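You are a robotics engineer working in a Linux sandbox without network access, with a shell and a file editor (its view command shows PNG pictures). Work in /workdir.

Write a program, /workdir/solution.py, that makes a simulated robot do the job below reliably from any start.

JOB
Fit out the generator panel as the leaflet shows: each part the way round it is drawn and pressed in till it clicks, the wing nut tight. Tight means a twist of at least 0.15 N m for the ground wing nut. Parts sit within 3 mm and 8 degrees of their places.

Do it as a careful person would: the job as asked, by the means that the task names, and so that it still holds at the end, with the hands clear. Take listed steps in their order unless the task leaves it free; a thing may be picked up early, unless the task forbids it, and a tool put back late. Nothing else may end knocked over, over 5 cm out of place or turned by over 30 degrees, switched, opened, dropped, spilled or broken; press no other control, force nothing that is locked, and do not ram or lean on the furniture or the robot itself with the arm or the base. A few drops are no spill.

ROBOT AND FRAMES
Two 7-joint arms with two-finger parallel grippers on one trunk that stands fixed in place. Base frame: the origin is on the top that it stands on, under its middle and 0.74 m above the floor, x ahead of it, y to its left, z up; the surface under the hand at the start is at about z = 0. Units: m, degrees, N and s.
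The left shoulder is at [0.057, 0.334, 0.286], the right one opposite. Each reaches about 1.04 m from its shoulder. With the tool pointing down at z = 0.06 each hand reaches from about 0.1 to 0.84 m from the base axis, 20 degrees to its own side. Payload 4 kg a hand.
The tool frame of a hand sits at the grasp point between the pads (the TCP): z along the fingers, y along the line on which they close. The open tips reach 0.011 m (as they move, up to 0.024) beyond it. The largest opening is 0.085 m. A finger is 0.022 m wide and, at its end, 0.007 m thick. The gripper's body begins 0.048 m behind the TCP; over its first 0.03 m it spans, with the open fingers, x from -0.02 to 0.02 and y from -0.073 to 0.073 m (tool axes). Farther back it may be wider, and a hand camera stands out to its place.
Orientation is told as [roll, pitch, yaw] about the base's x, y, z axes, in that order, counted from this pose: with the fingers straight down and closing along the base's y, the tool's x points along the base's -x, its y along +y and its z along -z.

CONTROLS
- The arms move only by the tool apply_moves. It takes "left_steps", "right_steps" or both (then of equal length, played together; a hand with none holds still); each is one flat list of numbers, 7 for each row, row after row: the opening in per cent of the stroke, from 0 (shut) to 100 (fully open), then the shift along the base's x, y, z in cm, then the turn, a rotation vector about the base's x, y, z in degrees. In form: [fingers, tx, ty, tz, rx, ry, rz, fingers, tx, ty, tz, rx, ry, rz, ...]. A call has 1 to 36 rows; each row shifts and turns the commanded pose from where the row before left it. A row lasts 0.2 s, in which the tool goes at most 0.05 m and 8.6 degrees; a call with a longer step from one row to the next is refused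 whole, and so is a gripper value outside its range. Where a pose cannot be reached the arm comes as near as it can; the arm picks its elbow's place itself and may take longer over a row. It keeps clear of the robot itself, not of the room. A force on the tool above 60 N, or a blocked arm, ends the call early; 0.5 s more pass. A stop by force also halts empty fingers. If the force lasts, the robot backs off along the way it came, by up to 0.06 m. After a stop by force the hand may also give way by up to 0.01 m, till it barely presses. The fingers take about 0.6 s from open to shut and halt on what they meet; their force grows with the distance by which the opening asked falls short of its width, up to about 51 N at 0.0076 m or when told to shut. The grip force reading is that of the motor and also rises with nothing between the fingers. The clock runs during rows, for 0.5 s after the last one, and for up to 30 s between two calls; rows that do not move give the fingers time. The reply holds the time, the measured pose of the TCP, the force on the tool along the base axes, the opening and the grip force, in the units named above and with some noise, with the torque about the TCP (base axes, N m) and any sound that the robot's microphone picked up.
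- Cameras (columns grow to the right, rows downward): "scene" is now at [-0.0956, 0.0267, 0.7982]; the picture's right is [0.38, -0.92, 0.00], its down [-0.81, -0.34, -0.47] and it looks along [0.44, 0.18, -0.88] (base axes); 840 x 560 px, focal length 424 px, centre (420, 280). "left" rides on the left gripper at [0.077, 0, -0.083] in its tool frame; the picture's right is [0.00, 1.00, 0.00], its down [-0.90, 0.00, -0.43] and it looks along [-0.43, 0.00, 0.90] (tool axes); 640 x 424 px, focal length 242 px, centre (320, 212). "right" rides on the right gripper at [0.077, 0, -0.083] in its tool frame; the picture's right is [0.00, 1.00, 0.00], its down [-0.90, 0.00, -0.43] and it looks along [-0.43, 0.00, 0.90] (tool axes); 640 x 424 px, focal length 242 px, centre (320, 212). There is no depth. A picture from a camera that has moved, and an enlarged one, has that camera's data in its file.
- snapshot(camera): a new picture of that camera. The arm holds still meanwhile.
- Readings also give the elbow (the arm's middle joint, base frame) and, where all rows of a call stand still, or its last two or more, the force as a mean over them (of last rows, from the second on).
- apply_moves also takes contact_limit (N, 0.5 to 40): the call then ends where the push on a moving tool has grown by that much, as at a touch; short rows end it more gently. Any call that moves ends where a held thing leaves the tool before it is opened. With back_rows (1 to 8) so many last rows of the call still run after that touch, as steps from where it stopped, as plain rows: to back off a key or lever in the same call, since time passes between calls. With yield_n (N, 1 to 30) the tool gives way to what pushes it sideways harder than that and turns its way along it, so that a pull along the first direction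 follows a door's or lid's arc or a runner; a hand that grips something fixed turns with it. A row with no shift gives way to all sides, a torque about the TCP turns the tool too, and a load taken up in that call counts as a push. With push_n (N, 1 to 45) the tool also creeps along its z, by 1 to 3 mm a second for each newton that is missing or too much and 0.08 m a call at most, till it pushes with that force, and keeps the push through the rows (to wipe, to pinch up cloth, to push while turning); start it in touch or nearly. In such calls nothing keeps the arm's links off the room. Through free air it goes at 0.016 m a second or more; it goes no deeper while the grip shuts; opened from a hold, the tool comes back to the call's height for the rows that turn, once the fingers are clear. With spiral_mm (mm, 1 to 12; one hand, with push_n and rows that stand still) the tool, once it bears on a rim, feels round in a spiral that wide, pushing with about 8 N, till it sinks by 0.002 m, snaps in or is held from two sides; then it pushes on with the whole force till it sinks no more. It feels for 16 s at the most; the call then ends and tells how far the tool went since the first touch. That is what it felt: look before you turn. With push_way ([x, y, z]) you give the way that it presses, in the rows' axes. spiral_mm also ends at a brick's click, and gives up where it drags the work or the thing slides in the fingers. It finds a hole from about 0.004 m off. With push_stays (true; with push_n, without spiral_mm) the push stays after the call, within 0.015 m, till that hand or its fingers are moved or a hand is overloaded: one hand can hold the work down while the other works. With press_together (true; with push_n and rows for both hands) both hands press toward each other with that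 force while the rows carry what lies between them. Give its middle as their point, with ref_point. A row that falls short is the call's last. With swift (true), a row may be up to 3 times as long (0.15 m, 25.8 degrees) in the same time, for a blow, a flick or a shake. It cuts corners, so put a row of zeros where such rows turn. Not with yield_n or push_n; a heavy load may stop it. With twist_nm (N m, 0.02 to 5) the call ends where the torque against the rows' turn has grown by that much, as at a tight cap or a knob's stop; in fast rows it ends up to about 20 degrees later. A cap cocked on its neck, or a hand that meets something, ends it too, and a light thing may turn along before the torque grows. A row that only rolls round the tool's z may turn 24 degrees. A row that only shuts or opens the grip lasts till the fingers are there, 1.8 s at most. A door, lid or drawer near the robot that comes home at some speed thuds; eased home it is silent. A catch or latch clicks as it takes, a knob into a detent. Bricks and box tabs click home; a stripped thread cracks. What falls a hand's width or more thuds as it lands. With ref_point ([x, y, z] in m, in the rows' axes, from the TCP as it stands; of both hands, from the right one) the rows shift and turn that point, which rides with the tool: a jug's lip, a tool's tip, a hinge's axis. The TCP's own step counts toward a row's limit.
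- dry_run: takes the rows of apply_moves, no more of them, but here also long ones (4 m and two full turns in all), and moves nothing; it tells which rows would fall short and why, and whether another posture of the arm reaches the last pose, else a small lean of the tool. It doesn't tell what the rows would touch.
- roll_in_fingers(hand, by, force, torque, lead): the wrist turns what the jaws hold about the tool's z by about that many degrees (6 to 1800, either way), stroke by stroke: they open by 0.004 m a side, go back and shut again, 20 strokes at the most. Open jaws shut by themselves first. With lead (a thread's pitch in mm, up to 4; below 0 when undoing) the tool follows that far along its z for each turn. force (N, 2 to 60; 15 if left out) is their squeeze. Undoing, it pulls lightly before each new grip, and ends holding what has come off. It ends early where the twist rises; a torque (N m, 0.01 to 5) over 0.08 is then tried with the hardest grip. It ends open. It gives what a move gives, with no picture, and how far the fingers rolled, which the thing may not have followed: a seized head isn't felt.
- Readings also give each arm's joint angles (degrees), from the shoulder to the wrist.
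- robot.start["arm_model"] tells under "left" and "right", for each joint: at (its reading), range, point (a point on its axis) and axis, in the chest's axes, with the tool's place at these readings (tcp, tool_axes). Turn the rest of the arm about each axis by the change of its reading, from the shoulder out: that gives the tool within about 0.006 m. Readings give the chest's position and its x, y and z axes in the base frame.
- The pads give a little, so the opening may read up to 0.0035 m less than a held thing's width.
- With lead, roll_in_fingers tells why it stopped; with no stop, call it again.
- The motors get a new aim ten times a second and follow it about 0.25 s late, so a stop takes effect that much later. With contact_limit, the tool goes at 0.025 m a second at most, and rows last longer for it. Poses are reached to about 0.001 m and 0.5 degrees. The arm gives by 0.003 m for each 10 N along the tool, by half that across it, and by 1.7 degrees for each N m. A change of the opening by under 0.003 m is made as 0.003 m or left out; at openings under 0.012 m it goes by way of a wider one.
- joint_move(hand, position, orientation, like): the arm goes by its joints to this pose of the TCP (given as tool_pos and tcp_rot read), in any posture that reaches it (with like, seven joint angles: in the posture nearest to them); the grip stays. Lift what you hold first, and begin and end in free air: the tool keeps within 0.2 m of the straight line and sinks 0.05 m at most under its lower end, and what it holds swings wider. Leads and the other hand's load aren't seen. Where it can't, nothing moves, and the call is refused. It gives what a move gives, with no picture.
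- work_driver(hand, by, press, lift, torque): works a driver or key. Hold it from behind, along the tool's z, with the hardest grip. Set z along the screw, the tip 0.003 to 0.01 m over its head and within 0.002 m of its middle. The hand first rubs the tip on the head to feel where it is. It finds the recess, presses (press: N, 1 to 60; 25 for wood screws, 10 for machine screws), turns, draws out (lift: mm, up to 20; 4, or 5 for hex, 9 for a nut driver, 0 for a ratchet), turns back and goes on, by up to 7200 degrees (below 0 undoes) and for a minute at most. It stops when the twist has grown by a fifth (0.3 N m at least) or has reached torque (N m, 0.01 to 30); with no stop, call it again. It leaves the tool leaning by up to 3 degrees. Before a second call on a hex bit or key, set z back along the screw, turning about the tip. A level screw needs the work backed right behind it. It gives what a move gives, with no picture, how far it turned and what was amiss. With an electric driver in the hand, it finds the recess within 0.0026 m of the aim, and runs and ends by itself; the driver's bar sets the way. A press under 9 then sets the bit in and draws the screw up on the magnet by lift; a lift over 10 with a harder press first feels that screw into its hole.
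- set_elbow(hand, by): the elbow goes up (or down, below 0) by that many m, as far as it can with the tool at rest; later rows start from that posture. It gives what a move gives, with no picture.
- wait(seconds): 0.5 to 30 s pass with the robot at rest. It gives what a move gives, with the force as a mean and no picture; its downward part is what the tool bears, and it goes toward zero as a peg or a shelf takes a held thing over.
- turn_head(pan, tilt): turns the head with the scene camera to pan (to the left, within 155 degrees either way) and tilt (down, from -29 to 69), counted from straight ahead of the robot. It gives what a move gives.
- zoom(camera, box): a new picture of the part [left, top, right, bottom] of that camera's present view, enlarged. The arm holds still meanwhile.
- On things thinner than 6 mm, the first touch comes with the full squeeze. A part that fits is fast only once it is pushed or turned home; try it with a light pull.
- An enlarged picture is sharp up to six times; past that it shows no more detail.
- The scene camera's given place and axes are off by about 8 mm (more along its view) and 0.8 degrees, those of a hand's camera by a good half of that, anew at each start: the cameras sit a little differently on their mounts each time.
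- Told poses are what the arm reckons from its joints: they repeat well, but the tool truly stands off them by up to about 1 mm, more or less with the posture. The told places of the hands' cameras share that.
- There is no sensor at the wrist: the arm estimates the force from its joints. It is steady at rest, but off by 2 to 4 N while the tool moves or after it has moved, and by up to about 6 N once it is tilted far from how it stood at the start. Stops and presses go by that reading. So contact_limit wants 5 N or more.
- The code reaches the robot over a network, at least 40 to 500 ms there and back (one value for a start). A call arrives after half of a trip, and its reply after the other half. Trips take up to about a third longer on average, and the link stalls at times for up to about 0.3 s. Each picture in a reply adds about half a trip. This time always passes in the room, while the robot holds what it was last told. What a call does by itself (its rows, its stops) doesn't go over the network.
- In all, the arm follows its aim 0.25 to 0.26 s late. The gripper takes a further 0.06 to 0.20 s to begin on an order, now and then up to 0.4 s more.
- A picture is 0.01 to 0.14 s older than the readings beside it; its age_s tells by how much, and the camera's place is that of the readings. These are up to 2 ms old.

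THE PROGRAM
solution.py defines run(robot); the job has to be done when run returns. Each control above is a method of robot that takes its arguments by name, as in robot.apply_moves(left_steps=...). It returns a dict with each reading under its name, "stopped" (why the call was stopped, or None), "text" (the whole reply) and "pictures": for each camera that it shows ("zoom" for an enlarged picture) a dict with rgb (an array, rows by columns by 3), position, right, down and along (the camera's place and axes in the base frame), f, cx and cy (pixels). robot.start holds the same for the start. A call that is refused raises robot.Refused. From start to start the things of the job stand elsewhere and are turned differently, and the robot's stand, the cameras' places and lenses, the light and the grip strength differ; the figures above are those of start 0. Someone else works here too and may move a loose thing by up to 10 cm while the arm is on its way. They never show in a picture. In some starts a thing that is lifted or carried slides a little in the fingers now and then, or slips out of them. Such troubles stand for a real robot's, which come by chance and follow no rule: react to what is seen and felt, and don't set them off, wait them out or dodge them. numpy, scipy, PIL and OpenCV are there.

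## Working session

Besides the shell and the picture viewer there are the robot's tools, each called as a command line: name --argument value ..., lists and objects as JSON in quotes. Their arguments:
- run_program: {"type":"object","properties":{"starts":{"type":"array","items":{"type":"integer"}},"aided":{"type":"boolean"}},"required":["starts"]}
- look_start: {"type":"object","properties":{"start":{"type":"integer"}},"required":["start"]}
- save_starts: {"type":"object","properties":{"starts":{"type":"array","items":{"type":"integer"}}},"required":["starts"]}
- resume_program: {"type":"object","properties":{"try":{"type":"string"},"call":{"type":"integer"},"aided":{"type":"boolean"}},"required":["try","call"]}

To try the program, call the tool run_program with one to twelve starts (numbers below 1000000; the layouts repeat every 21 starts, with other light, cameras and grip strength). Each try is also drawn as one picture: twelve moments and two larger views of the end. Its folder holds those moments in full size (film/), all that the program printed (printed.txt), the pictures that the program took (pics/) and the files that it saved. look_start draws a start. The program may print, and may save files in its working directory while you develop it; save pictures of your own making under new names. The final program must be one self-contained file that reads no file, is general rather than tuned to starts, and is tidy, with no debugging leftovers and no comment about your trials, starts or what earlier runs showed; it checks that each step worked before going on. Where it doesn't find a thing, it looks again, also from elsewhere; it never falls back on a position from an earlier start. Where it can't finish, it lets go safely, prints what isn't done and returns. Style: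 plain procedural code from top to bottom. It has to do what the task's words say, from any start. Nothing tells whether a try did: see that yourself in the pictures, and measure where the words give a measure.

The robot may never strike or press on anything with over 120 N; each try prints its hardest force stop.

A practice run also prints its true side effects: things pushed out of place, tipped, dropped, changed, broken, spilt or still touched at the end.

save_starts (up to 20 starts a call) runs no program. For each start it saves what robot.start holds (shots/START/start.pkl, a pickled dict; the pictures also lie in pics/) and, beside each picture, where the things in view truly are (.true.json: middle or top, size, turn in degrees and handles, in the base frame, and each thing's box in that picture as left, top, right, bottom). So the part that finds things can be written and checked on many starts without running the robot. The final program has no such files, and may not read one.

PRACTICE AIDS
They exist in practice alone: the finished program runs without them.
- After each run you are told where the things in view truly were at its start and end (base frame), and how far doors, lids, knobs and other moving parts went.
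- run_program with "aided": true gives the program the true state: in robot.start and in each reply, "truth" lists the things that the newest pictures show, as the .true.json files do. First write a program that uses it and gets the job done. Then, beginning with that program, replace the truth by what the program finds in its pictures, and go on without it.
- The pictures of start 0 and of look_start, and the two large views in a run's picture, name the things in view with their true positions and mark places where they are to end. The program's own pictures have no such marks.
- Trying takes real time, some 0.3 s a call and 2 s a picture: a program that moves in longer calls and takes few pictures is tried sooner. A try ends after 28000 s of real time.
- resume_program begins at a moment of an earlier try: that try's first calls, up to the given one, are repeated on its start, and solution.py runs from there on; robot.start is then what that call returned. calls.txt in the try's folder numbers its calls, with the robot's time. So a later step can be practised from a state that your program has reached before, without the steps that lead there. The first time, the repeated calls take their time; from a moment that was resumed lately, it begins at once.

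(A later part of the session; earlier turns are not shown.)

```bash
cd /workdir; cat dev/src/e_arms.py dev/src/f_plan.py
```

```text
# ---------------------------------------------------------------- the arms and the room that they need

HANDS = ("left", "right")
POINTING_DOWN = np.diag([-1.0, 1, -1])
UPPER_ARM, FOREARM, WRIST_TO_TOOL = 0.4208, 0.3144, 0.3095
JOINT_SIGNS = {"left": np.array([-1, 1, 1, 1, 1, 1, 1]), "right": np.array([1, 1, -1, 1, -1, 1, -1])}
SWIVELS = np.radians(np.arange(-84, 85, 12))
WIDEST = 85 * MM
CAMERA_MOUNT = frame(Rotation.from_matrix(np.c_[Y, [-0.9026, 0, -0.4305], [-0.4305, 0, 0.9026]]).as_matrix(),
                     [0.077, 0, -0.083])
MAST = [drum("any", 94, 0, 80, 1), solid("any", *[layer(oblong(200, 56, -22), z) for z in (75, 110)]),
        solid("any", layer(circle(36, corners=8), 100), layer(circle(90, -140, corners=8), 720)),
        solid("any", *[layer(circle(240, -150, corners=8), z) for z in (700, 900)])]


def arm_of(start, hand):
    """One arm's joint axes in the base frame, as they stand at the start's readings."""
    told = start["arm_model"][hand]
    chest = np.array(start["chest position"])
    points = np.array(told["point"]) + chest
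    limits = np.array(told["range"], float)
    limits[4] = -120, 120  # so that the wrist is never turned right over
    return dict(at=np.array(told["at"]), limits=limits, points=points, axes=unit(told["axis"]),
                shoulder=np.array([*points[0, :2], points[1, 2]]), signs=JOINT_SIGNS[hand],
                tool=frame(Rotation.from_matrix(np.transpose(told["tool_axes"])).as_matrix(), told["tcp"] + chest))


def forward(arm, joints):
    """The tool's poses for rows of joint angles, with the places and axes of the joints."""
    pose = np.tile(np.eye(4), (len(joints), 1, 1))
    places, axes = [], []
    for point, axis, angles in zip(arm["points"], arm["axes"], np.radians(joints - arm["at"]).T):
        places.append(pose[:, :3, :3] @ point + pose[:, :3, 3])
        axes.append(pose[:, :3, :3] @ axis)
        link = np.tile(np.eye(4), (len(joints), 1, 1))
        link[:, :3, :3] = Rotation.from_rotvec(angles[:, None] * axis).as_matrix()
        link[:, :3, 3] = point - link[:, :3, :3] @ point
        pose = pose @ link
    return pose @ arm["tool"], np.stack(places, 1), np.stack(axes, 1)


def ball_joint(rotations):
    return np.stack([np.arctan2(rotations[..., 1, 2], rotations[..., 0, 2]),
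                     np.arccos(np.clip(rotations[..., 2, 2], -1, 1)),
                     np.arctan2(rotations[..., 2, 1], -rotations[..., 2, 0])], -1)


def postures(arm, tools):
    """For each tool pose, joint angles for every swivel of the elbow and either bend of the wrist.

    The arm is taken to have a ball joint at its shoulder and its wrist.  Returns the angles, the
    elbows' places and how many degrees each posture has to spare (below zero where it can't be had)."""
    wrists = tools[:, None, :3, 3] - WRIST_TO_TOOL * tools[:, None, :3, 2]
    span = length(wrists - arm["shoulder"])[..., None]
    line = (wrists - arm["shoulder"]) / span
    along = np.minimum((UPPER_ARM ** 2 - FOREARM ** 2 + span ** 2) / (2 * span), UPPER_ARM - 1e-4)
    up = unit(Z - line * line[..., 2:])
    aside = np.cos(SWIVELS)[:, None] * up + np.sin(SWIVELS)[:, None] * np.cross(line, up)
    elbows = arm["shoulder"] + along * line + np.sqrt(UPPER_ARM ** 2 - along ** 2) * aside
    upper, lower = unit(elbows - arm["shoulder"]), unit(wrists - elbows)
    hinge = unit(np.cross(upper, lower))
    upper_axes, lower_axes = (np.stack([np.cross(hinge, link), hinge, link], -1) for link in (upper, lower))
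    bend = np.arccos(np.clip((upper * lower).sum(-1, keepdims=True), -1, 1))
    wrist = ball_joint(lower_axes.swapaxes(-1, -2) @ tools[:, None, :3, :3] * [-1, -1, 1])
    joints = np.concatenate([np.concatenate([ball_joint(upper_axes), bend, way], -1)
                             for way in (wrist, wrist * [1, -1, 1] + [np.pi, 0, np.pi])], 1)
    joints = (np.degrees(joints) * arm["signs"] + 180) % 360 - 180
    spare = np.minimum(joints - arm["limits"][:, 0], arm["limits"][:, 1] - joints) - [8, 0, 8, 0, 8, 0, 8]
    spare = np.minimum(spare.min(-1), np.minimum(joints[..., 3] - 16, np.abs(joints[..., 5]) - 6))
    return joints, np.tile(elbows, (1, 2, 1)), np.where(span[..., 0] < UPPER_ARM + FOREARM, spare, -1)


def exact_joints(arm, tool, joints):
    """The joint angles nearest to the given ones that put the real arm's tool at this pose."""
    for _ in range(4):
        (reached,), (places,), (axes,) = forward(arm, joints[None])
        slopes = np.hstack([np.cross(axes, reached[:3, 3] - places), axes]).T
        miss = np.r_[tool[:3, 3] - reached[:3, 3], np.radians(rotation_between(reached, tool))]
        joints = joints + np.degrees(slopes.T @ np.linalg.solve(slopes @ slopes.T + 1e-5 * np.eye(6), miss))
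    return joints


def tip_reach(gap):
    """How far the fingertips stand beyond the tool's origin at this opening."""
    return np.interp(gap, [0, 0.0206, 0.0427, 0.064, 0.085], [0.024, 0.0243, 0.0222, 0.0183, 0.0111])


def hand_balls(gap):
    """Balls (x, y, z, radius) in the tool's frame that make up the hand; the pads are marked by their corners."""
    inner, tip = gap / 2 / MM, tip_reach(gap) / MM
    knuckle = np.array([57 + inner / 6, -63 - inner / 2])
    ankle = np.array([inner + 24, tip - 52])
    balls = [[0, y, -68, 23] for y in (-20, 20)] + [[0, 0, z, 44] for z in (-105, -135, -170, -205, -240, -275)]
    balls += [[83, 0, -98, 22], [62, 0, -154, 22], [-42, 0, -100, 24], [0, 0, -310, 58]]
    for side in (1, -1):
        balls += [[x * 11, side * (inner + out), tip - back, 0] for x in (-1, 0, 1)
                  for out, back in ((0, 0), (7, 0), (7, 14))]
        balls += [[x * 8, side * (inner + 14), tip - back, 0] for x in (-1, 1) for back in (7, 18, 30)]
        balls += [[x * 7, side * y, z, 12] for x in (-1, 1)
                  for y, z in ((inner + 11, tip - 43), ankle, (ankle + knuckle) / 2, knuckle)]
        balls += [[62, side * 28, -154, 22]]
    return np.array(balls) * MM


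def link_balls(shoulder, elbows, wrists):
    """Balls along the upper arm and the forearm."""
    shares = np.linspace(0.25, 1, 6)[:, None]
    elbows, wrists = elbows[..., None, :], wrists[..., None, :]
    middles = np.concatenate([shoulder + shares * (elbows - shoulder), elbows + (shares - 0.1) * (wrists - elbows)], -2)
    return np.concatenate([middles, np.full_like(middles[..., :1], 0.06)], -1)


def carry_balls(tools, balls):
    middles = balls[:, :3] @ tools[:, :3, :3].swapaxes(1, 2) + tools[:, None, :3, 3]
    return np.concatenate([middles, np.broadcast_to(balls[:, 3:], (*middles.shape[:2], 1))], -1)


def limb(first, last, radius):
    """A placed piece round the line between two points."""
    pose = frame(Rotation.align_vectors([last - first], [Z])[0].as_matrix(), first)
    return placed(wrapping(np.outer([0, length(last - first)], Z)), pose, radius)


def column(arm, margin):
    return limb(arm["shoulder"] * [1, 1, 0], arm["shoulder"], 48 * MM + margin)


def arm_pieces(arm, joints, margin):
    """Placed pieces round an arm's links and the body of its hand."""
    (tool,), (places,), _ = forward(arm, np.array([joints]))
    return [limb(arm["shoulder"], places[3], 56 * MM + margin), limb(places[3], places[5], 52 * MM + margin),
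            limb(places[5], carry(tool, [0, 0, -0.11]), 48 * MM + margin)]


def hand_piece(tool, margin):
    profile = (20, 25), (105, -100), (85, -175)
    corners = np.array([[x * side, y, z] for side in (-0.65, 1) for x, z in profile for y in (-75, 75)])
    return placed(wrapping(corners * MM), tool, margin)


def limbs_of(cell, hand):
    """Placed pieces round an arm and its hand as they stand."""
    return [*arm_pieces(cell["arms"][hand], joints_of(cell, hand), 0), hand_piece(tool_of(cell, hand), 0)]


def furniture(cell, margin):
    """What stands on the table besides the parts and the arms."""
    return [placed(LEAFLET, cell["leaflet"], 4 * margin), *[placed(piece, cell["panel"], margin) for piece in FIXTURE],
            *[placed(piece, margin=3 * margin) for piece in MAST]]


def part_pieces(cell, margin, without=None):
    return [placed(KINDS[part["name"]]["hull"], part["pose"], margin) for part in cell["parts"]
            if part is not without and part["state"] != "held"]


def standing_things(cell, without=None):
    return [*furniture(cell, 1 * MM), *part_pieces(cell, 0, without),
            *[column(arm, 0) for arm in cell["arms"].values()]]


def barriers_for(cell, hand, without=None, headroom=0.0):
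    """All that an arm has to keep off while the other one is parked; its own column comes first.

    The table's back corners count as taken, as other things are kept there, and so does the room
    behind the head's mast, round which no arm is to reach."""
    other, table, wall = other_hand(hand), levelled(cell["panel"], 0), cell["wall"] / MM
    room = [(oblong(4000, 4000), -200, headroom / MM), (oblong(4000, 1000, 0, wall + 500), 0, 2000),
            *[(oblong(600, 240, x, wall - 120), 0, 215) for x in (-810, 810)]]
    parked = cell["parked"].get(other, joints_of(cell, other))
    return [column(cell["arms"][hand], 10 * MM), column(cell["arms"][other], 10 * MM),
            *[placed(solid("any", layer(outline, low), layer(outline, high)), table) for outline, low, high in room],
            *arm_pieces(cell["arms"][other], parked, 15 * MM),
            hand_piece(forward(cell["arms"][other], np.array([parked]))[0][0], 15 * MM),
            placed(solid("any", *[layer(oblong(700, 20, -450), z) for z in (0, 1000)])),
            *furniture(cell, cell["doubt"]), *part_pieces(cell, 1 * MM, without)]


def gaps_to(barriers, balls):
    """The least gap between each barrier and each row of balls; 4 cm stands for anything more."""
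    flat = balls.reshape(-1, 4)
    gaps = np.full((len(barriers), len(flat)), 0.04, np.float32)
    middles, radii = np.float32(flat[:, :3]), np.float32(flat[:, 3])
    squares = (middles ** 2).sum(1)
    for gap, barrier in zip(gaps, barriers):
        middle, planes = np.float32(barrier["middle"]), np.float32(barrier["planes"])
        near = squares - 2 * middles @ middle + middle @ middle < (barrier["radius"] + radii + 0.04) ** 2
        gap[near] = np.minimum((planes[:, :3] @ middles[near].T + planes[:, 3:]).max(0) - radii[near], 0.04)
    return gaps.reshape(len(barriers), *balls.shape[:-1]).min(-1)


def way_costs(cell, hand, way, balls, barriers):
    """How awkward it is to take the tool along each of several ways, and the best joints to begin each with.

    way is a list of stations, each an array with one tool pose for each way.  The cost is infinite
    where the arm can't follow or where something would be touched, and higher near a way that failed."""
    arm = cell["arms"][hand]
    costs, starts = np.full(len(way[0]), np.inf), np.zeros((len(way[0]), 7))
    joints, elbows, spare = (np.array(values) for values in zip(*[postures(arm, tools) for tools in way]))
    spare = np.where(np.abs(np.diff(joints, axis=0)).max((0, 3), initial=0) < 55, spare.min(0), -1)
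    left = np.flatnonzero(spare.max(1) > 0)
    if len(left):
        gaps = np.min([gaps_to(barriers, carry_balls(tools[left], balls)) for tools in way], axis=0)
        costs[left] = np.where(gaps.min(0) > 0, 1.5 * np.exp(-np.maximum(gaps, 0) / (6 * MM)).sum(0), np.inf)
    which, posture = np.nonzero((spare > 0) & np.isfinite(costs)[:, None])
    if len(which):
        wrists = [tools[which, :3, 3] - WRIST_TO_TOOL * tools[which, :3, 2] for tools in way]
        links = [link_balls(arm["shoulder"], elbows[end, which, posture], wrists[end]) for end in (0, -1)]
        gaps = gaps_to(barriers[1:], np.hstack(links)).min(0)
        each = np.full(spare.shape, np.inf)
        tightness = 3 * np.exp(-spare[which, posture] / 10) + 4 * (1 - gaps / 0.04) ** 2
        each[which, posture] = np.where(gaps > 0, tightness, np.inf)
        each += np.tile(SWIVELS ** 2, 2) + (joints[0, ..., 6] / 150) ** 2 + np.abs(joints[0, ..., 4]) / 120
        for failed in cell["failed"][hand]:
            costs += 8 * np.exp(-(((way[0] - failed) / [0.6, 0.6, 0.6, 0.06]) ** 2).sum((1, 2)))
        costs, starts = costs + each.min(1), joints[0, np.arange(len(each)), each.argmin(1)]
    else:
        costs[:] = np.inf
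    return costs, starts


def drawn_back(tools, distance, slanted=False):
    """Tool poses at a distance from these: straight above them, or else back along the fingers."""
    return tools @ shift(0, 0, -distance) if slanted else shift(0, 0, distance) @ tools


def arm_gaps(arm, joints, balls, barriers):
    """The least gap between each barrier and the hand or the links, for rows of joint angles."""
    tools, places, _ = forward(arm, joints)
    return np.minimum(gaps_to(barriers, carry_balls(tools, balls)),
                      gaps_to([barriers[1], *barriers[1:]], link_balls(arm["shoulder"], places[:, 3], places[:, 5])))


def swing_is_clear(arm, first, last, balls, barriers):
    """Whether the arm can go by its joints between two postures, with more room the farther it is from both."""
    joints = np.linspace(first, last, int(np.abs(last - first).max() / 2.5) + 3)
    track = forward(arm, joints)[0][:, :3, 3]
    if length(track - np.linspace(track[0], track[-1], len(track))).max() > 0.16 \
            or track[:, 2].min() < track[[0, -1], 2].min() - 0.035:
        return False
    gaps = arm_gaps(arm, joints, balls, barriers)
    needed = np.minimum(*[gaps[:, [end]] - 4 * MM + 0.1 * length(track - track[end]) for end in (0, -1)])
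    return (gaps > np.minimum(needed, 0.02)).all()


def folded(arm, bearings):
    """Postures with the hand drawn up high, close to the shoulder."""
    return np.array([[bearing, 0, 0, 80, 0, 100, 0] for bearing in bearings], float) * arm["signs"]


def road_map(arm, start, goal, known, balls, barriers, seed):
    """Free postures round the way between two others, which come first, and the effort of each likely leg."""
    random = np.random.default_rng(seed)
    shares = np.clip(random.uniform(-0.2, 1.2, (300, 1)), 0, 1)
    stops = start + shares * (goal - start) + random.uniform(0, 1, (300, 1)) * random.normal(
        [0, -20, 0, 0, 0, 0, 0], [30, 15, 15, 20, 15, 20, 25], (300, 7))
    raised = [exact_joints(arm, shift(0, 0, rise) @ forward(arm, end[None])[0][0], end)
              for end in (start, goal) for rise in (0.06, 0.13, 0.22)]
    stops = np.vstack([raised, folded(arm, range(-160, 161, 40)), stops])
    stops = np.clip(stops, arm["limits"][:, 0] + [6, 6, 6, 15, 6, 6, 6], arm["limits"][:, 1] - 6)
    free = (arm_gaps(arm, stops, balls, barriers).min(0) > 0.025) & (np.abs(stops[:, 5]) > 8)
    stops = np.vstack([start, goal, *known, stops[free][:70]])
    halfway = ((stops[:, None] + stops) / 2).reshape(-1, 7)
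    places = forward(arm, stops)[0][:, :3, 3]
    likely = length(forward(arm, halfway)[0][:, :3, 3] - ((places[:, None] + places) / 2).reshape(-1, 3)) < 0.16
    likely[likely] = arm_gaps(arm, halfway[likely], balls, barriers).min(0) > -5 * MM
    effort = length((stops[:, None] - stops) * [1, 1, 1, 1, 0.6, 0.6, 0.4]) + 30
    return stops, np.where(likely.reshape(effort.shape), effort, np.inf)


def find_route(cell, hand, goal, balls, barriers, attempt):
    """Postures by which the arm gets to the goal's joints, or None.  Each attempt goes another way."""
    arm, start = cell["arms"][hand], joints_of(cell, hand)
    if attempt == 0 and swing_is_clear(arm, start, goal, balls, barriers):
        return goal[None]
    known = cell["trail"][hand][-8:] if attempt % 2 else []
    stops, effort = road_map(arm, start, goal, known, balls, barriers, attempt)
    effort[0, 1] = np.inf
    checked = set()
    for _ in range(600):
        before = shortest_path(effort, method="D", indices=0, return_predecessors=True)[1]
        route = [1]
        while route[0] > 0:
            route.insert(0, before[route[0]])
        if route[0] < 0:
            break
        for leg in zip(route, route[1:]):
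            if leg not in checked and not swing_is_clear(arm, *stops[list(leg)], balls, barriers):
                effort[leg] = effort[leg[::-1]] = np.inf
                break
            checked.add(leg)
        else:
            return stops[route[1:]]
    return None


# ---------------------------------------------------------------- moving

def ask(cell, control, **arguments):
    """Call one of the robot's controls and keep its readings and what it heard."""
    reply = getattr(cell["robot"], control)(**arguments)
    cell["readings"].update(reply)
    cell["heard"] += str(reply.get("heard") or "")
    return reply


def other_hand(hand):
    return HANDS[hand == HANDS[0]]


def joints_of(cell, hand):
    return np.array(cell["readings"][f"{hand}_joint angles"])


def gap_of(cell, hand):
    return cell["readings"][f"{hand}_finger_gap"]


def tool_of(cell, hand):
    rotation = Rotation.from_euler("xyz", cell["readings"][f"{hand}_tcp_rot"], degrees=True)
    return frame(rotation.as_matrix() @ POINTING_DOWN, cell["readings"][f"{hand}_tool_pos"])


def play(cell, hand, rows, **options):
    """Run rows of shifts (m) and turns (degrees) with the hand's opening as last set."""
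    opening = np.clip(100 * cell["openings"][hand] / WIDEST, 0, 100)
    steps = [float(value) for row in rows for value in (opening, *np.multiply(row, [100, 100, 100, 1, 1, 1]))]
    return ask(cell, "apply_moves", **{f"{hand}_steps": steps}, **options)


def still(count):
    return np.zeros((count, 6))


def set_fingers(cell, hand, gap):
    cell["openings"][hand] = gap
    play(cell, hand, still(1))


def glide(cell, hand, target, pace=20 * MM, **options):
    """Take the tool straight to a pose, at so much a row.  Tells whether nothing stopped it."""
    tool = tool_of(cell, hand)
    way = np.r_[target[:3, 3] - tool[:3, 3], rotation_between(tool, target)]
    count = int(np.clip(np.ceil(max(length(way[:3]) / pace, length(way[3:]) / 5)), 1, 36))
    return not play(cell, hand, [way / count] * count, **options)["stopped"]


def rise_to(cell, hand, target):
    """Take the tool up to a pose, also if something slips from the fingers on the way."""
    return glide(cell, hand, target) or glide(cell, hand, target)


def lift(cell, hand, height):
    return rise_to(cell, hand, shift(0, 0, height) @ tool_of(cell, hand))


def draw_in(cell, hand):
    """Raise a hand, bring it in toward its shoulder and stand the upper arm up; the room need not be known."""
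    place = tool_of(cell, hand)[:3, 3]
    inward = (cell["arms"][hand]["shoulder"] - place) * [1, 1, 0]
    if lift(cell, hand, max(0.44 - place[2], 0)):
        glide(cell, hand, shift(*unit(inward) * max(length(inward) - 0.33, 0)) @ tool_of(cell, hand))
        ask(cell, "set_elbow", hand=hand, by=0.2)


def loaded_hand(cell, hand):
    """The balls of the hand as it is now, with what it holds."""
    balls = hand_balls(gap_of(cell, hand))
    for part in cell["parts"]:
        if part["state"] == "held" and part["hand"] == hand:
            shape = KINDS[part["name"]]
            corners = shape["middle"] + shape["half"] * np.array(list(itertools.product((-1, 0, 1), repeat=3)))
            balls = np.vstack([balls, np.c_[carry(part["in_hand"], corners), np.zeros(27)]])
    return balls


def swing_leg(cell, hand, joints, halvings):
    """Take the arm by its joints straight to a posture, by halves if the robot refuses the whole way.

    Tells whether nothing stopped it."""
    tool = forward(cell["arms"][hand], joints[None])[0][0]
    angles = Rotation.from_matrix(tool[:3, :3] @ POINTING_DOWN).as_euler("xyz", degrees=True)
    try:
        return not ask(cell, "joint_move", hand=hand, position=tool[:3, 3].tolist(), orientation=angles.tolist(),
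                       like=joints.tolist())["stopped"]
    except cell["robot"].Refused:
        if halvings == 0:
            raise
    return all(swing_leg(cell, hand, stop, halvings - 1) for stop in ((joints_of(cell, hand) + joints) / 2, joints))


def swing(cell, hand, goal):
    """Take the arm by its joints, well above the table, to the goal.  Tells whether it got there."""
    barriers = barriers_for(cell, hand, headroom=45 * MM)
    for attempt in range(4):
        route = find_route(cell, hand, goal, loaded_hand(cell, hand), barriers, attempt)
        if route is None:
            continue
        try:
            for joints in route:
                cell["trail"][hand].append(joints_of(cell, hand))
                if not swing_leg(cell, hand, joints, 2):
                    return False
            return True
        except cell["robot"].Refused:
            continue
    return False


def park(cell, hand):
    """Fold an arm up, away from the work, unless it is so already."""
    arm = cell["arms"][hand]
    if hand in cell["parked"]:
        places = forward(arm, np.array([cell["parked"][hand], joints_of(cell, hand)]))[1]
        if length(places[0] - places[1]).max() < 0.05 or swing(cell, hand, cell["parked"][hand]):
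            return True
    joints = folded(arm, range(-160, 161, 10))
    tools = forward(arm, joints)[0]
    apart = np.minimum(length(tools[:, :2, 3] - cell["panel"][:2, 3]), 0.62) + np.minimum(
        length(tools[:, :2, 3] - cell["arms"][other_hand(hand)]["shoulder"][:2]), 0.8)
    room = arm_gaps(arm, joints, hand_balls(WIDEST), barriers_for(cell, hand)).min(0)
    stretch = np.cumsum(room < 0.025)
    handy = stretch == stretch[np.where(room < 0.025, np.inf, length(tools[:, :3, 3] - cell["panel"][:3, 3])).argmin()]
    worth = apart - np.abs(joints[:, 0] - joints_of(cell, hand)[0]) / 1500 + 30 * room + handy
    for choice in joints[np.argsort(-worth)[:12:3]]:
        if swing(cell, hand, choice):
            cell["parked"][hand] = choice
            return True
    return False


def travel(cell, hand, tool, joints):
    """Park the other arm, then take this one's tool to a pose in about the given posture."""
    if park(cell, other_hand(hand)) and swing(cell, hand, exact_joints(cell["arms"][hand], tool, joints)):
        return True
    cell["failed"][hand].append(tool)
    return False
```

save_starts --starts '[2023]'

```text
shots/2023: start.pkl, pics/000_scene.true.json, pics/000_right.true.json, pics/000_left.true.json
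```

```bash
cd /workdir; cat dev/src/g_see.py; cat dev/t_np.py dev/common.py
```

```text
# ---------------------------------------------------------------- finding the parts

def look(cell, camera, points=None):
    """A new view from a camera, enlarged round the points if any are given."""
    errors = cell["errors"][camera]
    if points is None:
        cell["wide"][camera] = view_of(ask(cell, "snapshot", camera=camera)["pictures"][camera], errors)
        return cell["wide"][camera]
    wide = cell["wide"][camera]
    told = wide["told"] if camera == "scene" else tool_of(cell, camera) @ CAMERA_MOUNT
    size = np.array(wide["image"].shape[1::-1])
    pixels = np.clip(project(dict(wide, pose=nudged(told, errors)), points), 0, size)
    half = size / 2 * np.clip((np.ptp(pixels, axis=0) / size).max(), 1 / 6, 0.95)
    middle = np.clip((pixels.min(0) + pixels.max(0)) / 2, half, size - half)
    box = np.round([*(middle - half), *(middle + half)]).astype(int).tolist()
    return view_of(ask(cell, "zoom", camera=camera, box=box)["pictures"]["zoom"], errors)


def around(point, reach):
    return point + reach * np.vstack([np.eye(3), -np.eye(3)])


def finger_pieces(tool, gap, margin):
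    inner, tip = gap / 2 / MM, tip_reach(gap) / MM
    pieces = [solid("dark", *[layer(oblong(40, 80), z) for z in (-47, -95)])]
    for side in (1, -1):
        pieces += [solid("dark", *[layer(oblong(22, 7, 0, side * (inner + 3.5)), z) for z in (tip, tip - 38)]),
                   solid("dark", *[layer(oblong(16, 7, 0, side * (inner + 10.5)), z) for z in (tip - 6, tip - 38)]),
                   solid("dark", layer(oblong(28, 32, 0, side * (inner + 16)), tip - 38),
                         layer(oblong(39, 60, 0, side * 45), -75))]
    return [placed(piece, tool, margin) for piece in pieces]


def screens_for(cell, camera, margin, without=None):
    """All that is known to stand in a camera's view."""
    screens = [*furniture(cell, margin / 2), *part_pieces(cell, margin, without)]
    for hand, arm in cell["arms"].items():
        links = arm_pieces(arm, joints_of(cell, hand), 2 * margin)
        screens += [column(arm, margin), *links[:2]]
        if hand == camera:
            screens += finger_pieces(tool_of(cell, hand), gap_of(cell, hand), margin / 2)
        else:
            screens += [links[2], hand_piece(tool_of(cell, hand), 2 * margin)]
    eye = cell["wide"]["scene"]["pose"][:3, 3] if camera == "scene" else (tool_of(cell, camera) @ CAMERA_MOUNT)[:3, 3]
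    return [screen for screen in screens if (screen["planes"] @ [*eye, 1]).max() > 0.01]


def screens_over_plate(cell, camera, without=None):
    """The same for a look at the plate, which does not screen what is on it."""
    inside = [*carry(cell["panel"], [0, 0, -38 * MM]), 1]
    return [screen for screen in screens_for(cell, camera, 1.5 * MM, without) if (screen["planes"] @ inside).max() > 0]


def on_work_top(cell, points):
    """Which points lie over the stretch of table on which parts are looked for."""
    x, y = np.moveaxis(carry(inverse(cell["panel"]), points)[..., :2], -1, 0)
    return (np.abs(x) < 0.68) & (y > -0.37) & (y < cell["wall"] - np.where(np.abs(x) < 0.52, 0.04, 0.2))


def gradients(image):
    """The picture's slopes to the right and downward, evened out between its light and dark places."""
    scale = 4 * np.sqrt(image.mean(2, keepdims=True) + 20)
    return [cv2.Sobel(image, cv2.CV_32F, *order) / scale for order in ((1, 0), (0, 1))]


def strange_places(cell, view, screens):
    """Places on the table that show edges all round which belong to nothing known, the plainest first."""
    right, down = gradients(view["image"])
    terms = np.stack([(right * right).sum(2), (down * down).sum(2), (right * down).sum(2)], -1)
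    power = terms[..., 0] + terms[..., 1]
    rows, columns = np.nonzero(power > 1.5)
    points = point_under(view, np.c_[columns, rows] + 0.5, 12 * MM)
    keep = on_work_top(cell, points) & (pixel_size(view, points) < 3.5 * MM)
    keep[keep] = ~screened(screens, view["pose"][:3, 3], point_under(view, np.c_[columns, rows][keep] + 0.5, 0))
    terms = (terms / (power[..., None] + 6))[rows[keep], columns[keep]] * pixel_size(view, points[keep])[:, None] / 3
    step = 4 * MM
    grid = level_grid(cell["panel"][:3, 3], 0.9, step, 12 * MM)
    sums = np.zeros(grid.shape)
    np.add.at(sums, tuple(np.round((points[keep] - grid[0, 0])[:, 1::-1] / step).astype(int).T), terms)
    xx, yy, xy = np.moveaxis(cv2.GaussianBlur(sums, (0, 0), 4) * 2 * np.pi * 4 ** 2, -1, 0)
    all_round = (xx + yy) / 2 - np.hypot((xx - yy) / 2, xy)
    peaks = (all_round > 9 * MM) & (all_round == ndimage.maximum_filter(all_round, 9))
    return grid[peaks][np.argsort(-all_round[peaks])]


def colours_agree(shape, pose, view, screens):
    """Whether each solid piece that shows has its own colour just inside its outline, where glare doesn't hide it."""
    chosen = outline_points(shape, pose, view, screens)
    pixels, across = edge_profiles(shape, pose, view, chosen, 1)[:2]
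    inward = 1.2 * MM / pixel_size(view, pose[:3, 3])
    inside = sample(view["image"], (pixels - inward * across)[None])[0] + 8
    ground = view["image"][::4, ::4].reshape(-1, 3) + 8
    greyest = np.ptp(ground, axis=1) / ground.max(1) < 0.25
    grey = np.median(ground[greyest], axis=0) if greyest.mean() > 0.1 else np.full(3, ground.mean())
    for index, piece in enumerate(shape["pieces"]):
        own = shape["owner"][chosen] == index
        if piece["planes"] is None or shape["span"][chosen][own].sum() < 25 * MM:
            continue
        red, green, blue = colours = (inside[own] / grey).T
        agreeing = {"warm": red > 1.5 * blue, "green": (green > 1.2 * red) & (green > 1.2 * blue),
                    "blue": blue > 1.3 * red, "dark": (green < 0.85) & (colours.max(0) < 2 * colours.min(0)),
                    "pale": colours.min(0) > 0.6, "any": True}[piece["colour"]]
        if np.mean(agreeing) < 0.25:
            return False
    return True


def settle(shape, pose, view, screens, doubt):
    """Fit a part that rests on a level top, from a pose that is up to `doubt` mm off."""
    spin = 0 if shape["alike"] == 0 and lean_of(pose[:3, 2]) % 179 < 1 else 2 + doubt
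    return fit(shape, pose, view, [doubt, doubt, 0.4, 0, 0, spin], screens=screens)


def fit_freely(shape, pose, view, screens, eye, doubt):
    """Fit a part that may lean, and may be `doubt` mm nearer to an eye or farther from it."""
    axes = Rotation.align_vectors([carry(pose, shape["middle"]) - eye], [Z])[0].as_matrix()
    pose = fit(shape, pose, view, [2, 2, doubt, 8, 8, 6], axes, screens)[0]
    return fit(shape, pose, view, [1, 1, 0.4 * doubt, 3, 3, 3], axes, screens)


def shown_share(shape, pose, view, screens):
    """How much of a model's outline lies in the picture and is not screened."""
    unbounded = dict(view, centre=view["centre"] + 5000, image=np.empty((10000, 10000, 0)))
    shown, whole = outline_points(shape, pose, view, screens), outline_points(shape, pose, unbounded)
    return seen_spans(shape, pose, view, shown).sum() / max(seen_spans(shape, pose, view, whole).sum(), 1 * MM)


def rough_poses(view, place, lies):
    """Slide and spin parts, each in a given way to lie, round a place.  Returns the names and poses that match best."""
    scale = min(pixel_size(view, place) / MM, 1)
    right, down = gradients(cv2.resize(view["image"], None, fx=scale, fy=scale, interpolation=cv2.INTER_AREA))
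    total, reach = (right ** 2 + down ** 2).sum(2) + 1e-6, 30
    maps = []
    for angle in np.arange(12) * np.pi / 12:
        power = ((right * np.float32(np.cos(angle)) + down * np.float32(np.sin(angle))) ** 2).sum(2)
        clear = cv2.dilate(power / (power + 3) * (power / total) ** 6, np.ones((3, 3)))
        maps.append(np.pad(cv2.GaussianBlur(clear, (0, 0), 0.8) - 0.45, reach))
    windows = np.lib.stride_tricks.sliding_window_view(np.array(maps), (2 * reach + 1,) * 2, axis=(1, 2))
    guesses = []
    for name, lie in lies:
        shape, matches = KINDS[name], []
        alike = shape["alike"] if lean_of(lie[:3, 2]) % 179 < 1 else 1
        for yaw in np.arange(0, 360 / alike, 10) if alike else [0]:
            pose = turn(Z, yaw) @ lie
            pose[:2, 3] += (place - carry(pose, shape["middle"]))[:2]
            chosen = outline_points(shape, pose, view)[::2]
            points = carry(pose, shape["points"][chosen])
            pixels = project(view, points)
            along = project(view, points + 0.1 * MM * shape["along"][chosen] @ pose[:3, :3].T) - pixels
            bins = np.round(np.arctan2(along[:, 0], -along[:, 1]) * 12 / np.pi).astype(int) % 12
            columns, rows = (pixels * scale).astype(int).T
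            match = np.tensordot(np.float32(seen_spans(shape, pose, view, chosen)), windows[bins, rows, columns], 1)
            offset = (np.array(np.unravel_index(match.argmax(), match.shape))[::-1] - reach) / scale
            middle = carry(pose, shape["middle"])
            moved = point_under(view, project(view, middle) + offset, middle[2]) - middle
            matches.append((match.max(), name, shift(*moved) @ pose))
        guesses += sorted(matches, key=lambda guess: -guess[0])[:2]
    return [guess[1:] for guess in sorted(guesses, key=lambda guess: -guess[0])[:14]]


def sighted(name, pose, met, view, screens, fallen):
    """A part as a view shows it.  Its worth grows with the length of outline that bears it out.

    One that looks the same however it is spun is always taken to be spun the same way."""
    shape = KINDS[name]
    shown = seen_spans(shape, pose, view, outline_points(shape, pose, view, screens)).sum()
    if shape["alike"] == 0:
        x, y, _ = (-Z if 10 < lean_of(pose[:3, 2]) < 170 else X) @ pose[:3, :3]
        pose = pose @ turn(Z, np.degrees(np.arctan2(y, x)))
    return dict(name=name, pose=pose, state="loose", fallen=fallen, met=met, worth=shown * (met - 0.45),
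                share=shown_share(shape, pose, view, screens))


def recognise(view, place, names, screens, earlier=None):
    """The part of one of these kinds that rests on the table near a place, or None.

    Less proof is asked for where it bears out an earlier sight of a part."""
    guesses = rough_poses(view, place, [(name, rest) for name in names for rest in KINDS[name]["rests"]])
    if earlier and any(rest[2, :3] @ earlier["pose"][2, :3] > 0.99 for rest in KINDS[earlier["name"]]["rests"]):
        guesses.append((earlier["name"], earlier["pose"]))
    found = []
    for name, pose in guesses:
        part = sighted(name, *settle(KINDS[name], pose, view, screens, 1.5), view, screens, fallen=False)
        if earlier and length(middle_of(part) - middle_of(earlier)) < 8 * MM:
            proved = part["met"] > 0.47 and part["share"] > 0.45
        else:
            proved = part["met"] > (0.52 if name in BARE_METAL else 0.58) and part["share"] > 0.6 \
                and colours_agree(KINDS[name], part["pose"], view, screens)
        if proved:
            found.append(part)
    return max(found, key=lambda part: part["worth"], default=None)


def recognise_fallen(view, place, name, screens):
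    """The ways in which a fallen part may rest or lean near a place on the table or the plate."""
    shape, raised = KINDS[name], shift(0, 0, (place[2] - 10 * MM) * (place[2] > PLATE_HEIGHT))
    resting = [(name, raised @ rest) for rest in shape["rests"]]
    leaning = [(name, raised @ lean) for lean in shape["leans"]]
    fits = [settle(shape, pose, view, screens, 1.5) for _, pose in rough_poses(view, place, resting)]
    fits += [fit_freely(shape, pose, view, screens, view["pose"][:3, 3], 8)
             for _, pose in rough_poses(view, place, resting + leaning)]
    found = [sighted(name, pose, met, view, screens, fallen=True) for pose, met in fits]
    return [part for part in found if part["met"] > 0.55 and part["share"] > 0.55]


def middle_of(part):
    return carry(part["pose"], KINDS[part["name"]]["middle"])


def loose_parts(cell, name=None):
    return [part for part in cell["parts"] if part["state"] == "loose" and name in (None, part["name"])]


def missing_names(cell):
    """The kinds of which fewer are known than the leaflet lists."""
    return [name for name in KINDS
            if sum(part["name"] == name for part in cell["parts"]) < sum(step[0] == name for step in STEPS)]


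def forget(cell, part):
    part["state"] = "gone"
    cell["last seen"][part["name"]] = middle_of(part)
    cell["parts"] = [other for other in cell["parts"] if other is not part]


def note(cell, part):
    """Add a part that was just seen to the known ones, in place of any that it can't be there along with."""
    def distance(other):
        return length((middle_of(other) - middle_of(part))[:2])
    for other in loose_parts(cell):
        if distance(other) < 0.015 and other["name"] == part["name"]:
            other.update(part)
            return
        if distance(other) < 0.015:
            forget(cell, other)
    if part["name"] not in missing_names(cell):
        forget(cell, min(loose_parts(cell, part["name"]), key=distance))
    cell["parts"].append(part)
    cell["last seen"].pop(part["name"], None)


def examine(cell, camera, place, names, earlier=None):
    """Look closely at a place on the table.  Returns the part that rests there, if it is of one of these kinds."""
    def distance(part):
        return length((middle_of(part) - place)[:2])
    known = [part for part in loose_parts(cell) if distance(part) < 0.03 and part["name"] in names and not earlier]
    screens = screens_for(cell, camera, 1 * MM, min(known, key=distance, default=None))
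    return recognise(look(cell, camera, around(place, 0.06)), place, names, screens, earlier)


def scan(cell, camera, view, near=None):
    """Examine whatever this view shows on the table that is not accounted for.  Returns the places left unexplained."""
    tried, unexplained = [], []
    for _ in range(24):
        margin = (7 if camera == "scene" else 5) * MM
        places = [place for place in strange_places(cell, view, screens_for(cell, camera, margin))
                  if all(length(place - other) > 0.03 for other in tried)
                  and (near is None or length((place - near)[:2]) < 0.16)]
        names = sorted({*missing_names(cell), *[part["name"] for part in loose_parts(cell)]})
        if not places or not names or (near is None and not missing_names(cell)):
            break
        tried.append(places[0])
        part = examine(cell, camera, places[0], names)
        if part:
            note(cell, part)
        else:
            unexplained.append(places[0])
    return unexplained


def review(cell, hand, earlier):
    """Look again, from close by, at a part and at what lies round it.  Returns the part as now known, or None."""
    name, place = earlier["name"], middle_of(earlier)
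    view = look(cell, hand)
    if shown_share(KINDS[name], earlier["pose"], view, screens_for(cell, hand, 1 * MM, earlier)) < 0.45:
        return earlier
    for other in loose_parts(cell):
        shape, screens = KINDS[other["name"]], screens_for(cell, hand, 1 * MM, other)
        if 0 < length(middle_of(other) - place) < 0.12 and shown_share(shape, other["pose"], view, screens) > 0.8:
            pose, met = settle(shape, other["pose"], view, screens, 3)
            if met > 0.6:
                other["pose"] = pose
    forget(cell, earlier)
    if earlier["fallen"]:
        close, screens = look(cell, hand, around(place, 0.04)), screens_for(cell, hand, 1 * MM)
        pose, met = fit_freely(KINDS[name], earlier["pose"], close, screens, close["pose"][:3, 3], 1.5)
        part = sighted(name, pose, met, close, screens, fallen=True) if met > 0.5 else None
    else:
        part = examine(cell, hand, place, [name], earlier)
    if part:
        note(cell, part)
    scan(cell, hand, view, place)
    return part


def lookouts(target, distances):
    """Tool poses from which the hand's camera has the target a little above the middle of its picture."""
    poses = []
    for lean, bearings in ((0, [0]), (20, range(0, 360, 45)), (40, range(0, 360, 45))):
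        for bearing, yaw, distance in itertools.product(bearings, range(0, 360, 45), distances):
            tool = turn(Z, bearing) @ turn(Y, lean) @ turn(Z, yaw) @ frame(POINTING_DOWN)
            sight = carry(CAMERA_MOUNT, unit([0, -0.3, 1]) * distance)
            poses.append(shift(*(target - carry(tool, sight))) @ tool)
    return np.array(poses)


def go_and_look_at(cell, target, hands, distances, earlier_eyes=(), earlier_tools=()):
    """Bring a hand's camera to where it has a clear view of the target.  Returns that hand, or None.

    It looks from another side than the earlier eyes did, and turned another way than the earlier tools."""
    tools = lookouts(target, distances)
    eyes = (tools @ CAMERA_MOUNT)[:, :3, 3]
    standing = [*furniture(cell, 1 * MM), *[column(arm, 15 * MM) for arm in cell["arms"].values()]]
    blocked = np.array([screened(standing, eye, target[None] + [0, 0, 5 * MM])[0] for eye in eyes])
    viewing = np.where(blocked, np.inf, lean_of(unit(eyes - target)) / 25 + 5 * length(eyes - target))
    viewing += sum(8 * np.exp(-(length(unit(eyes - target) - unit(eye - target)) / 0.4) ** 2) for eye in earlier_eyes)
    viewing += sum(6 * np.maximum(tools[:, :3, 0] @ tool[:3, 0] + 0.3, 0) ** 2 for tool in earlier_tools)
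    options = []
    for hand in hands:
        costs, joints = way_costs(cell, hand, [tools], hand_balls(WIDEST) + [0, 0, 0, 0.02],
                                  barriers_for(cell, hand, headroom=70 * MM))
        costs += viewing + np.abs(joints - joints_of(cell, hand)).max(1) / 150
        options += [(costs[k], hand, tools[k], joints[k]) for k in np.argsort(costs)[:3] if np.isfinite(costs[k])]
    for _, hand, tool, joints in sorted(options, key=lambda option: option[0]):
        if travel(cell, hand, tool, joints):
            return hand
    return None


def confirm(cell, guesses, eye):
    """Put guesses at how a fallen part lies to the test from a second side.  Returns the best, or None.

    That also tells how far off the part is from the eye that first saw it."""
    name, place = guesses[0]["name"], middle_of(guesses[0])
    camera = go_and_look_at(cell, place, HANDS, (0.2, 0.26), earlier_eyes=[eye])
    if camera is None:
        return None
    view, screens = look(cell, camera, around(place, 0.05)), screens_for(cell, camera, 1 * MM)
    found = []
    for guess in guesses[:8]:
        part = sighted(name, *fit_freely(KINDS[name], guess["pose"], view, screens, eye, 8), view, screens, fallen=True)
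        if part["met"] + guess["met"] > 1.24 and part["met"] > 0.55 and part["share"] > 0.5:
            found.append(dict(part, worth=part["worth"] + guess["worth"]))
    return max(found, key=lambda part: part["worth"], default=None)


def hunt(cell, camera, name, places):
    """Look at these places in turn for a part that may have fallen any way there."""
    eye, guesses = cell["wide"][camera]["pose"][:3, 3], []
    for place in places:
        view = look(cell, camera, around(place, 0.06))
        guesses += recognise_fallen(view, place, name, screens_for(cell, camera, 1 * MM))
        if any(guess["met"] > 0.82 for guess in guesses):
            break
    guesses.sort(key=lambda guess: -guess["worth"])
    for _ in range(4):
        clearest = max(guesses, key=lambda guess: guess["met"], default=None)
        alike = [length(middle_of(guess) - middle_of(clearest)) < 0.02 for guess in guesses]
        part = guesses and confirm(cell, list(itertools.compress(guesses, alike)), eye)
        if part:
            note(cell, part)
            return
        guesses = [guess for guess, tested in zip(guesses, alike) if not tested]


def hiding_places(cell, near):
    """Points at which a part may lie, and how likely each is for one that was last seen near a point, or never."""
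    points = level_grid(cell["panel"][:3, 3], 0.8, 0.02, 15 * MM).reshape(-1, 3)
    points = points[on_work_top(cell, points)]
    points = points[gaps_to(standing_things(cell), np.c_[points, np.full(len(points), 0.01)][:, None]).min(0) > 0]
    if near is None:
        return points, np.exp(-(length(points - cell["panel"][:3, 3]) / 0.5) ** 2)
    if near[2] > 35 * MM:
        plate = [[x, y, 0] for x in range(-175, 176, 50) for y in (-55, 0, 55)] + [seat for _, seat in STEPS if seat[2]]
        points = np.vstack([points, carry(cell["panel"], (plate + 10 * Z) * MM)])
    away = length((points - near)[:, :2])
    return points, np.where(points[:, 2] > PLATE_HEIGHT, 8 * np.exp(-(away / 0.15) ** 2), 1 / (1 + (away / 0.2) ** 2))


def search(cell, names, near=None):
    """Look over the table, with the head and with the hands, until none of these kinds is missing.

    Whatever is not made out at first gets a closer look.  A part that was last seen near a point is
    also hunted for round it; on the plate too, if it may have fallen there."""
    def missing():
        return set(names) & set(missing_names(cell))
    points, likely = hiding_places(cell, near)
    on_plate, worth, doubted, eyes = points[:, 2] > PLATE_HEIGHT, likely.copy(), np.zeros(len(points), bool), []
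    nearby = [hand for hand in HANDS if near is not None and length(tool_of(cell, hand)[:3, 3] - near) < 0.13]
    for camera in [*nearby, "scene", *[None] * 22]:
        if not missing():
            break
        if camera == "scene":
            for hand in HANDS:
                park(cell, hand)
        elif camera is None:
            density = np.exp(-(length(points[:, None] - points) / 0.08) ** 2) @ worth
            target = points[(density * np.sqrt(worth)).argmax()]
            worth[length(points - target) < 0.04] *= 0.3
            camera = go_and_look_at(cell, target, HANDS, (0.24, 0.34), earlier_eyes=eyes[-3:])
            if camera is None:
                continue
        view = look(cell, camera)
        eye, unexplained = view["pose"][:3, 3], scan(cell, camera, view)
        shown = in_picture(view, points, 15) & (pixel_size(view, points) < np.where(on_plate, 1.7, 3) * MM)
        clear = shown.copy()
        for among, margin in ((on_plate, 0), (~on_plate, 12 * MM)):
            clear[among] &= ~screened(screens_for(cell, camera, margin), eye, points[among])
        if camera == "scene":
            clear &= ~on_plate
        else:
            eyes.append(eye)
        if camera != "scene" and near is not None and missing():
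            places = [place for place in [*unexplained, *points[clear & on_plate]] if length((place - near)[:2]) < 0.3]
            hunt(cell, camera, names[0], sorted(places, key=lambda place: length((place - near)[:2])))
        worth *= np.where(clear, np.where(on_plate, 0.4, 0.05), np.where(shown, 0.8, 1))
        doubtful = ~doubted & ~on_plate & np.any([length(points - place) < 0.03 for place in unexplained], axis=0)
        worth[doubtful], doubted[doubtful] = 12 * likely[doubtful], True
    return not missing()


# ---------------------------------------------------------------- the first look round

def survey_room(cell, view):
    """Note the leaflet and the wall as this view of the head shows them.  Tells whether it shows both."""
    leaflet, met = find_leaflet(view, cell["panel"], [piece for hand in HANDS for piece in limbs_of(cell, hand)])
    wall = find_wall(view, cell["panel"], leaflet)
    if met < 0.35 or wall is None:
        return False
    cell.update(leaflet=leaflet, wall=wall)
    return True


def shows_work(cell, view):
    """Note the panel and the room as this view of the head shows them.  Tells whether it shows them all."""
    cell["panel"], met = find_panel(view)
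    return met > 0.55 and survey_room(cell, view) and sight_plate(cell, "scene", view)


def find_work(cell):
    """Find the panel, the leaflet and the wall with the head, drawing the arms in and turning it if need be."""
    if shows_work(cell, cell["wide"]["scene"]):
        return True
    for hand in HANDS:
        draw_in(cell, hand)
    pan, tilt = cell["robot"].start["head pan, tilt"]
    for turned in (0, -35, 35, -70, 70, -110, 110):
        ask(cell, "turn_head", pan=float(np.clip(pan + turned, -150, 150)), tilt=float(min(tilt, 68)))
        if shows_work(cell, look(cell, "scene")):
            return True
    return False


def sight_plate(cell, camera, view=None):
    """Measure the plate in a view, and improve what is known of it and of the cameras."""
    view = view or look(cell, camera, carry(cell["panel"], layer(oblong(430, 210), 0) * MM))
    screens = screens_over_plate(cell, camera)
    starts = [fit(shape, cell["panel"], view, [12, 12, 8, 1, 1, 1.5], screens=screens)[0] for shape in (PLATE, RIMS)]
    pose, met = max([fit(RIMS, start, view, [2, 2, 4, 1.5, 1.5, 0.5], screens=screens) for start in starts],
                    key=lambda found: found[1])
    points = RIMS["points"][outline_points(RIMS, pose, view, screens)]
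    if met < 0.7 or len(points) < 120:
        return False
    points = points[::len(points) // 12]
    cell["sightings"] = [sighting for sighting in cell["sightings"] if not sighting[0] == camera == "scene"]
    cell["sightings"].append((camera, view["told"], points, unit(carry(inverse(view["pose"]) @ pose, points))))
    panel, cell["errors"] = adjust_cameras(cell["sightings"], cell["panel"])
    cell.update(leaflet=panel @ inverse(cell["panel"]) @ cell["leaflet"], panel=panel)
    return True


def calibrate(cell, hand):
    """Look at the plate with a hand's camera, turned a different way each time.  Tells whether that worked."""
    taken, good = [], 0
    for _ in range(6):
        if go_and_look_at(cell, cell["panel"][:3, 3], [hand], (0.26, 0.32, 0.42), earlier_tools=taken):
            taken.append(tool_of(cell, hand))
            good += sight_plate(cell, hand)
        if good == 3:
            return True
    return good >= 2


def get_bearings(cell):
    """Find the work with the head and measure it with all three cameras.  Tells whether that worked."""
    for _ in range(3):
        cell.update(sightings=[], failed={hand: [] for hand in HANDS}, doubt=10 * MM,
                    errors={camera: np.zeros(6) for camera in cell["wide"]})
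        if find_work(cell) and all(calibrate(cell, hand) for hand in HANDS):
            cell["doubt"] = 1 * MM
            for hand in HANDS:
                park(cell, hand)
            sight_plate(cell, "scene")
            survey_room(cell, look(cell, "scene"))
            return True
        look(cell, "scene")
    return False
# replay planning for a step from a saved view's state
from wv import *
from t_col import cellof
import time
def state(run,n):
    v,d=getw(run,n);c=cellof(d,v);c['failed']={h:[] for h in HANDS}
    return c,v,d
if __name__=='__main__':
  for a in sys.argv[1:]:
    run,n,k=a.split(':');cell,v,d=state(run,int(n));step=STEPS[int(k)-1]
    for part in loose_parts(cell,step[0]):
        print(a,part['name'],(middle_of(part)*1000).round(),'panel',(carry(inverse(cell['panel']),middle_of(part))*1000).round(),'lean',lean_of(part['pose'][:3,2]).round(),'floor',round(floor_height(part['name'],part['pose'])*1000,1),'up in part',part['pose'][2,:3].round(2))
        stages=[seat_stage(cell,step)];spots=free_spots(cell,HANDS,part,step)
        for rest in KINDS[part['name']]['rests']:
            stage=table_stage(spots,part['name'],rest,part['pose'])
            on=np.array([p['cost']+6 for p in errands(cell,part,table_stage(spots,part['name'],rest,np.eye(4))['goals'],stages)])
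            stages.append(dict(stage,onward=on))
            gs=list(grasps_for(part['name'],[floor_under(part['name'],part['pose']),stage['floor']],[STEEPEST,STEEPEST]))
            print('  rest',lean_of(rest[:3,2]).round(),'onward',on.min().round(1),'grasps',[(round(g[0]*1000),len(g[1]),[int(np.isfinite(grasp_costs(cell,h,part,part['pose'][None],g[0],g[1])[0]).sum()) for h in HANDS]) for g in gs],'cost',errands(cell,part,part['pose'][None],stages[-1:])[0]['cost'])
        p=plan_step(cell,step);print('  plan',p and (p['hand'],round(p['cost'],1),p.get('move')))
import sys,glob,pickle,os,json
import numpy as np, cv2
np.set_printoptions(precision=4,suppress=True,linewidth=170)
def load(g,upto='z'):
    for f in sorted(glob.glob('/workdir/dev/src/*.py')):
        if os.path.basename(f)[0]<=upto: exec(compile(open(f).read(),f,'exec'),g)
def oldview(g,c,cal=np.eye(4)):
    from scipy.spatial.transform import Rotation
    R=Rotation.from_matrix(np.c_[c['right'],c['down'],c['along']]).as_matrix()
    T=g['frame'](R,c['position'])
    return dict(told=T,pose=T@cal,f=c['f'],centre=np.array([c['cx'],c['cy']]),rgb=c['rgb'],image=cv2.GaussianBlur(c['rgb'].astype(np.float32),(0,0),0.7),hand=c.get('hand'),tag=c.get('tag'),S=c.get('S'))
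def overlay(g,view,items,k=1,screens=()):
    im=np.ascontiguousarray((view['rgb'] if 'rgb' in view else view['image'].astype(np.uint8))[:,:,::-1])
    if k!=1: im=cv2.resize(im,None,fx=k,fy=k,interpolation=cv2.INTER_CUBIC)
    for shape,pose in items:
        ch=g['outline_points'](shape,pose,view,screens)
        for u in g['project'](view,g['carry'](pose,shape['points'][ch])):
            cv2.circle(im,tuple(int(a*k*16-8) for a in u),18,(255,0,255),-1,cv2.LINE_AA,4)
    return im
sys.path.insert(0,'/workdir/dev')
from mont import mont
```

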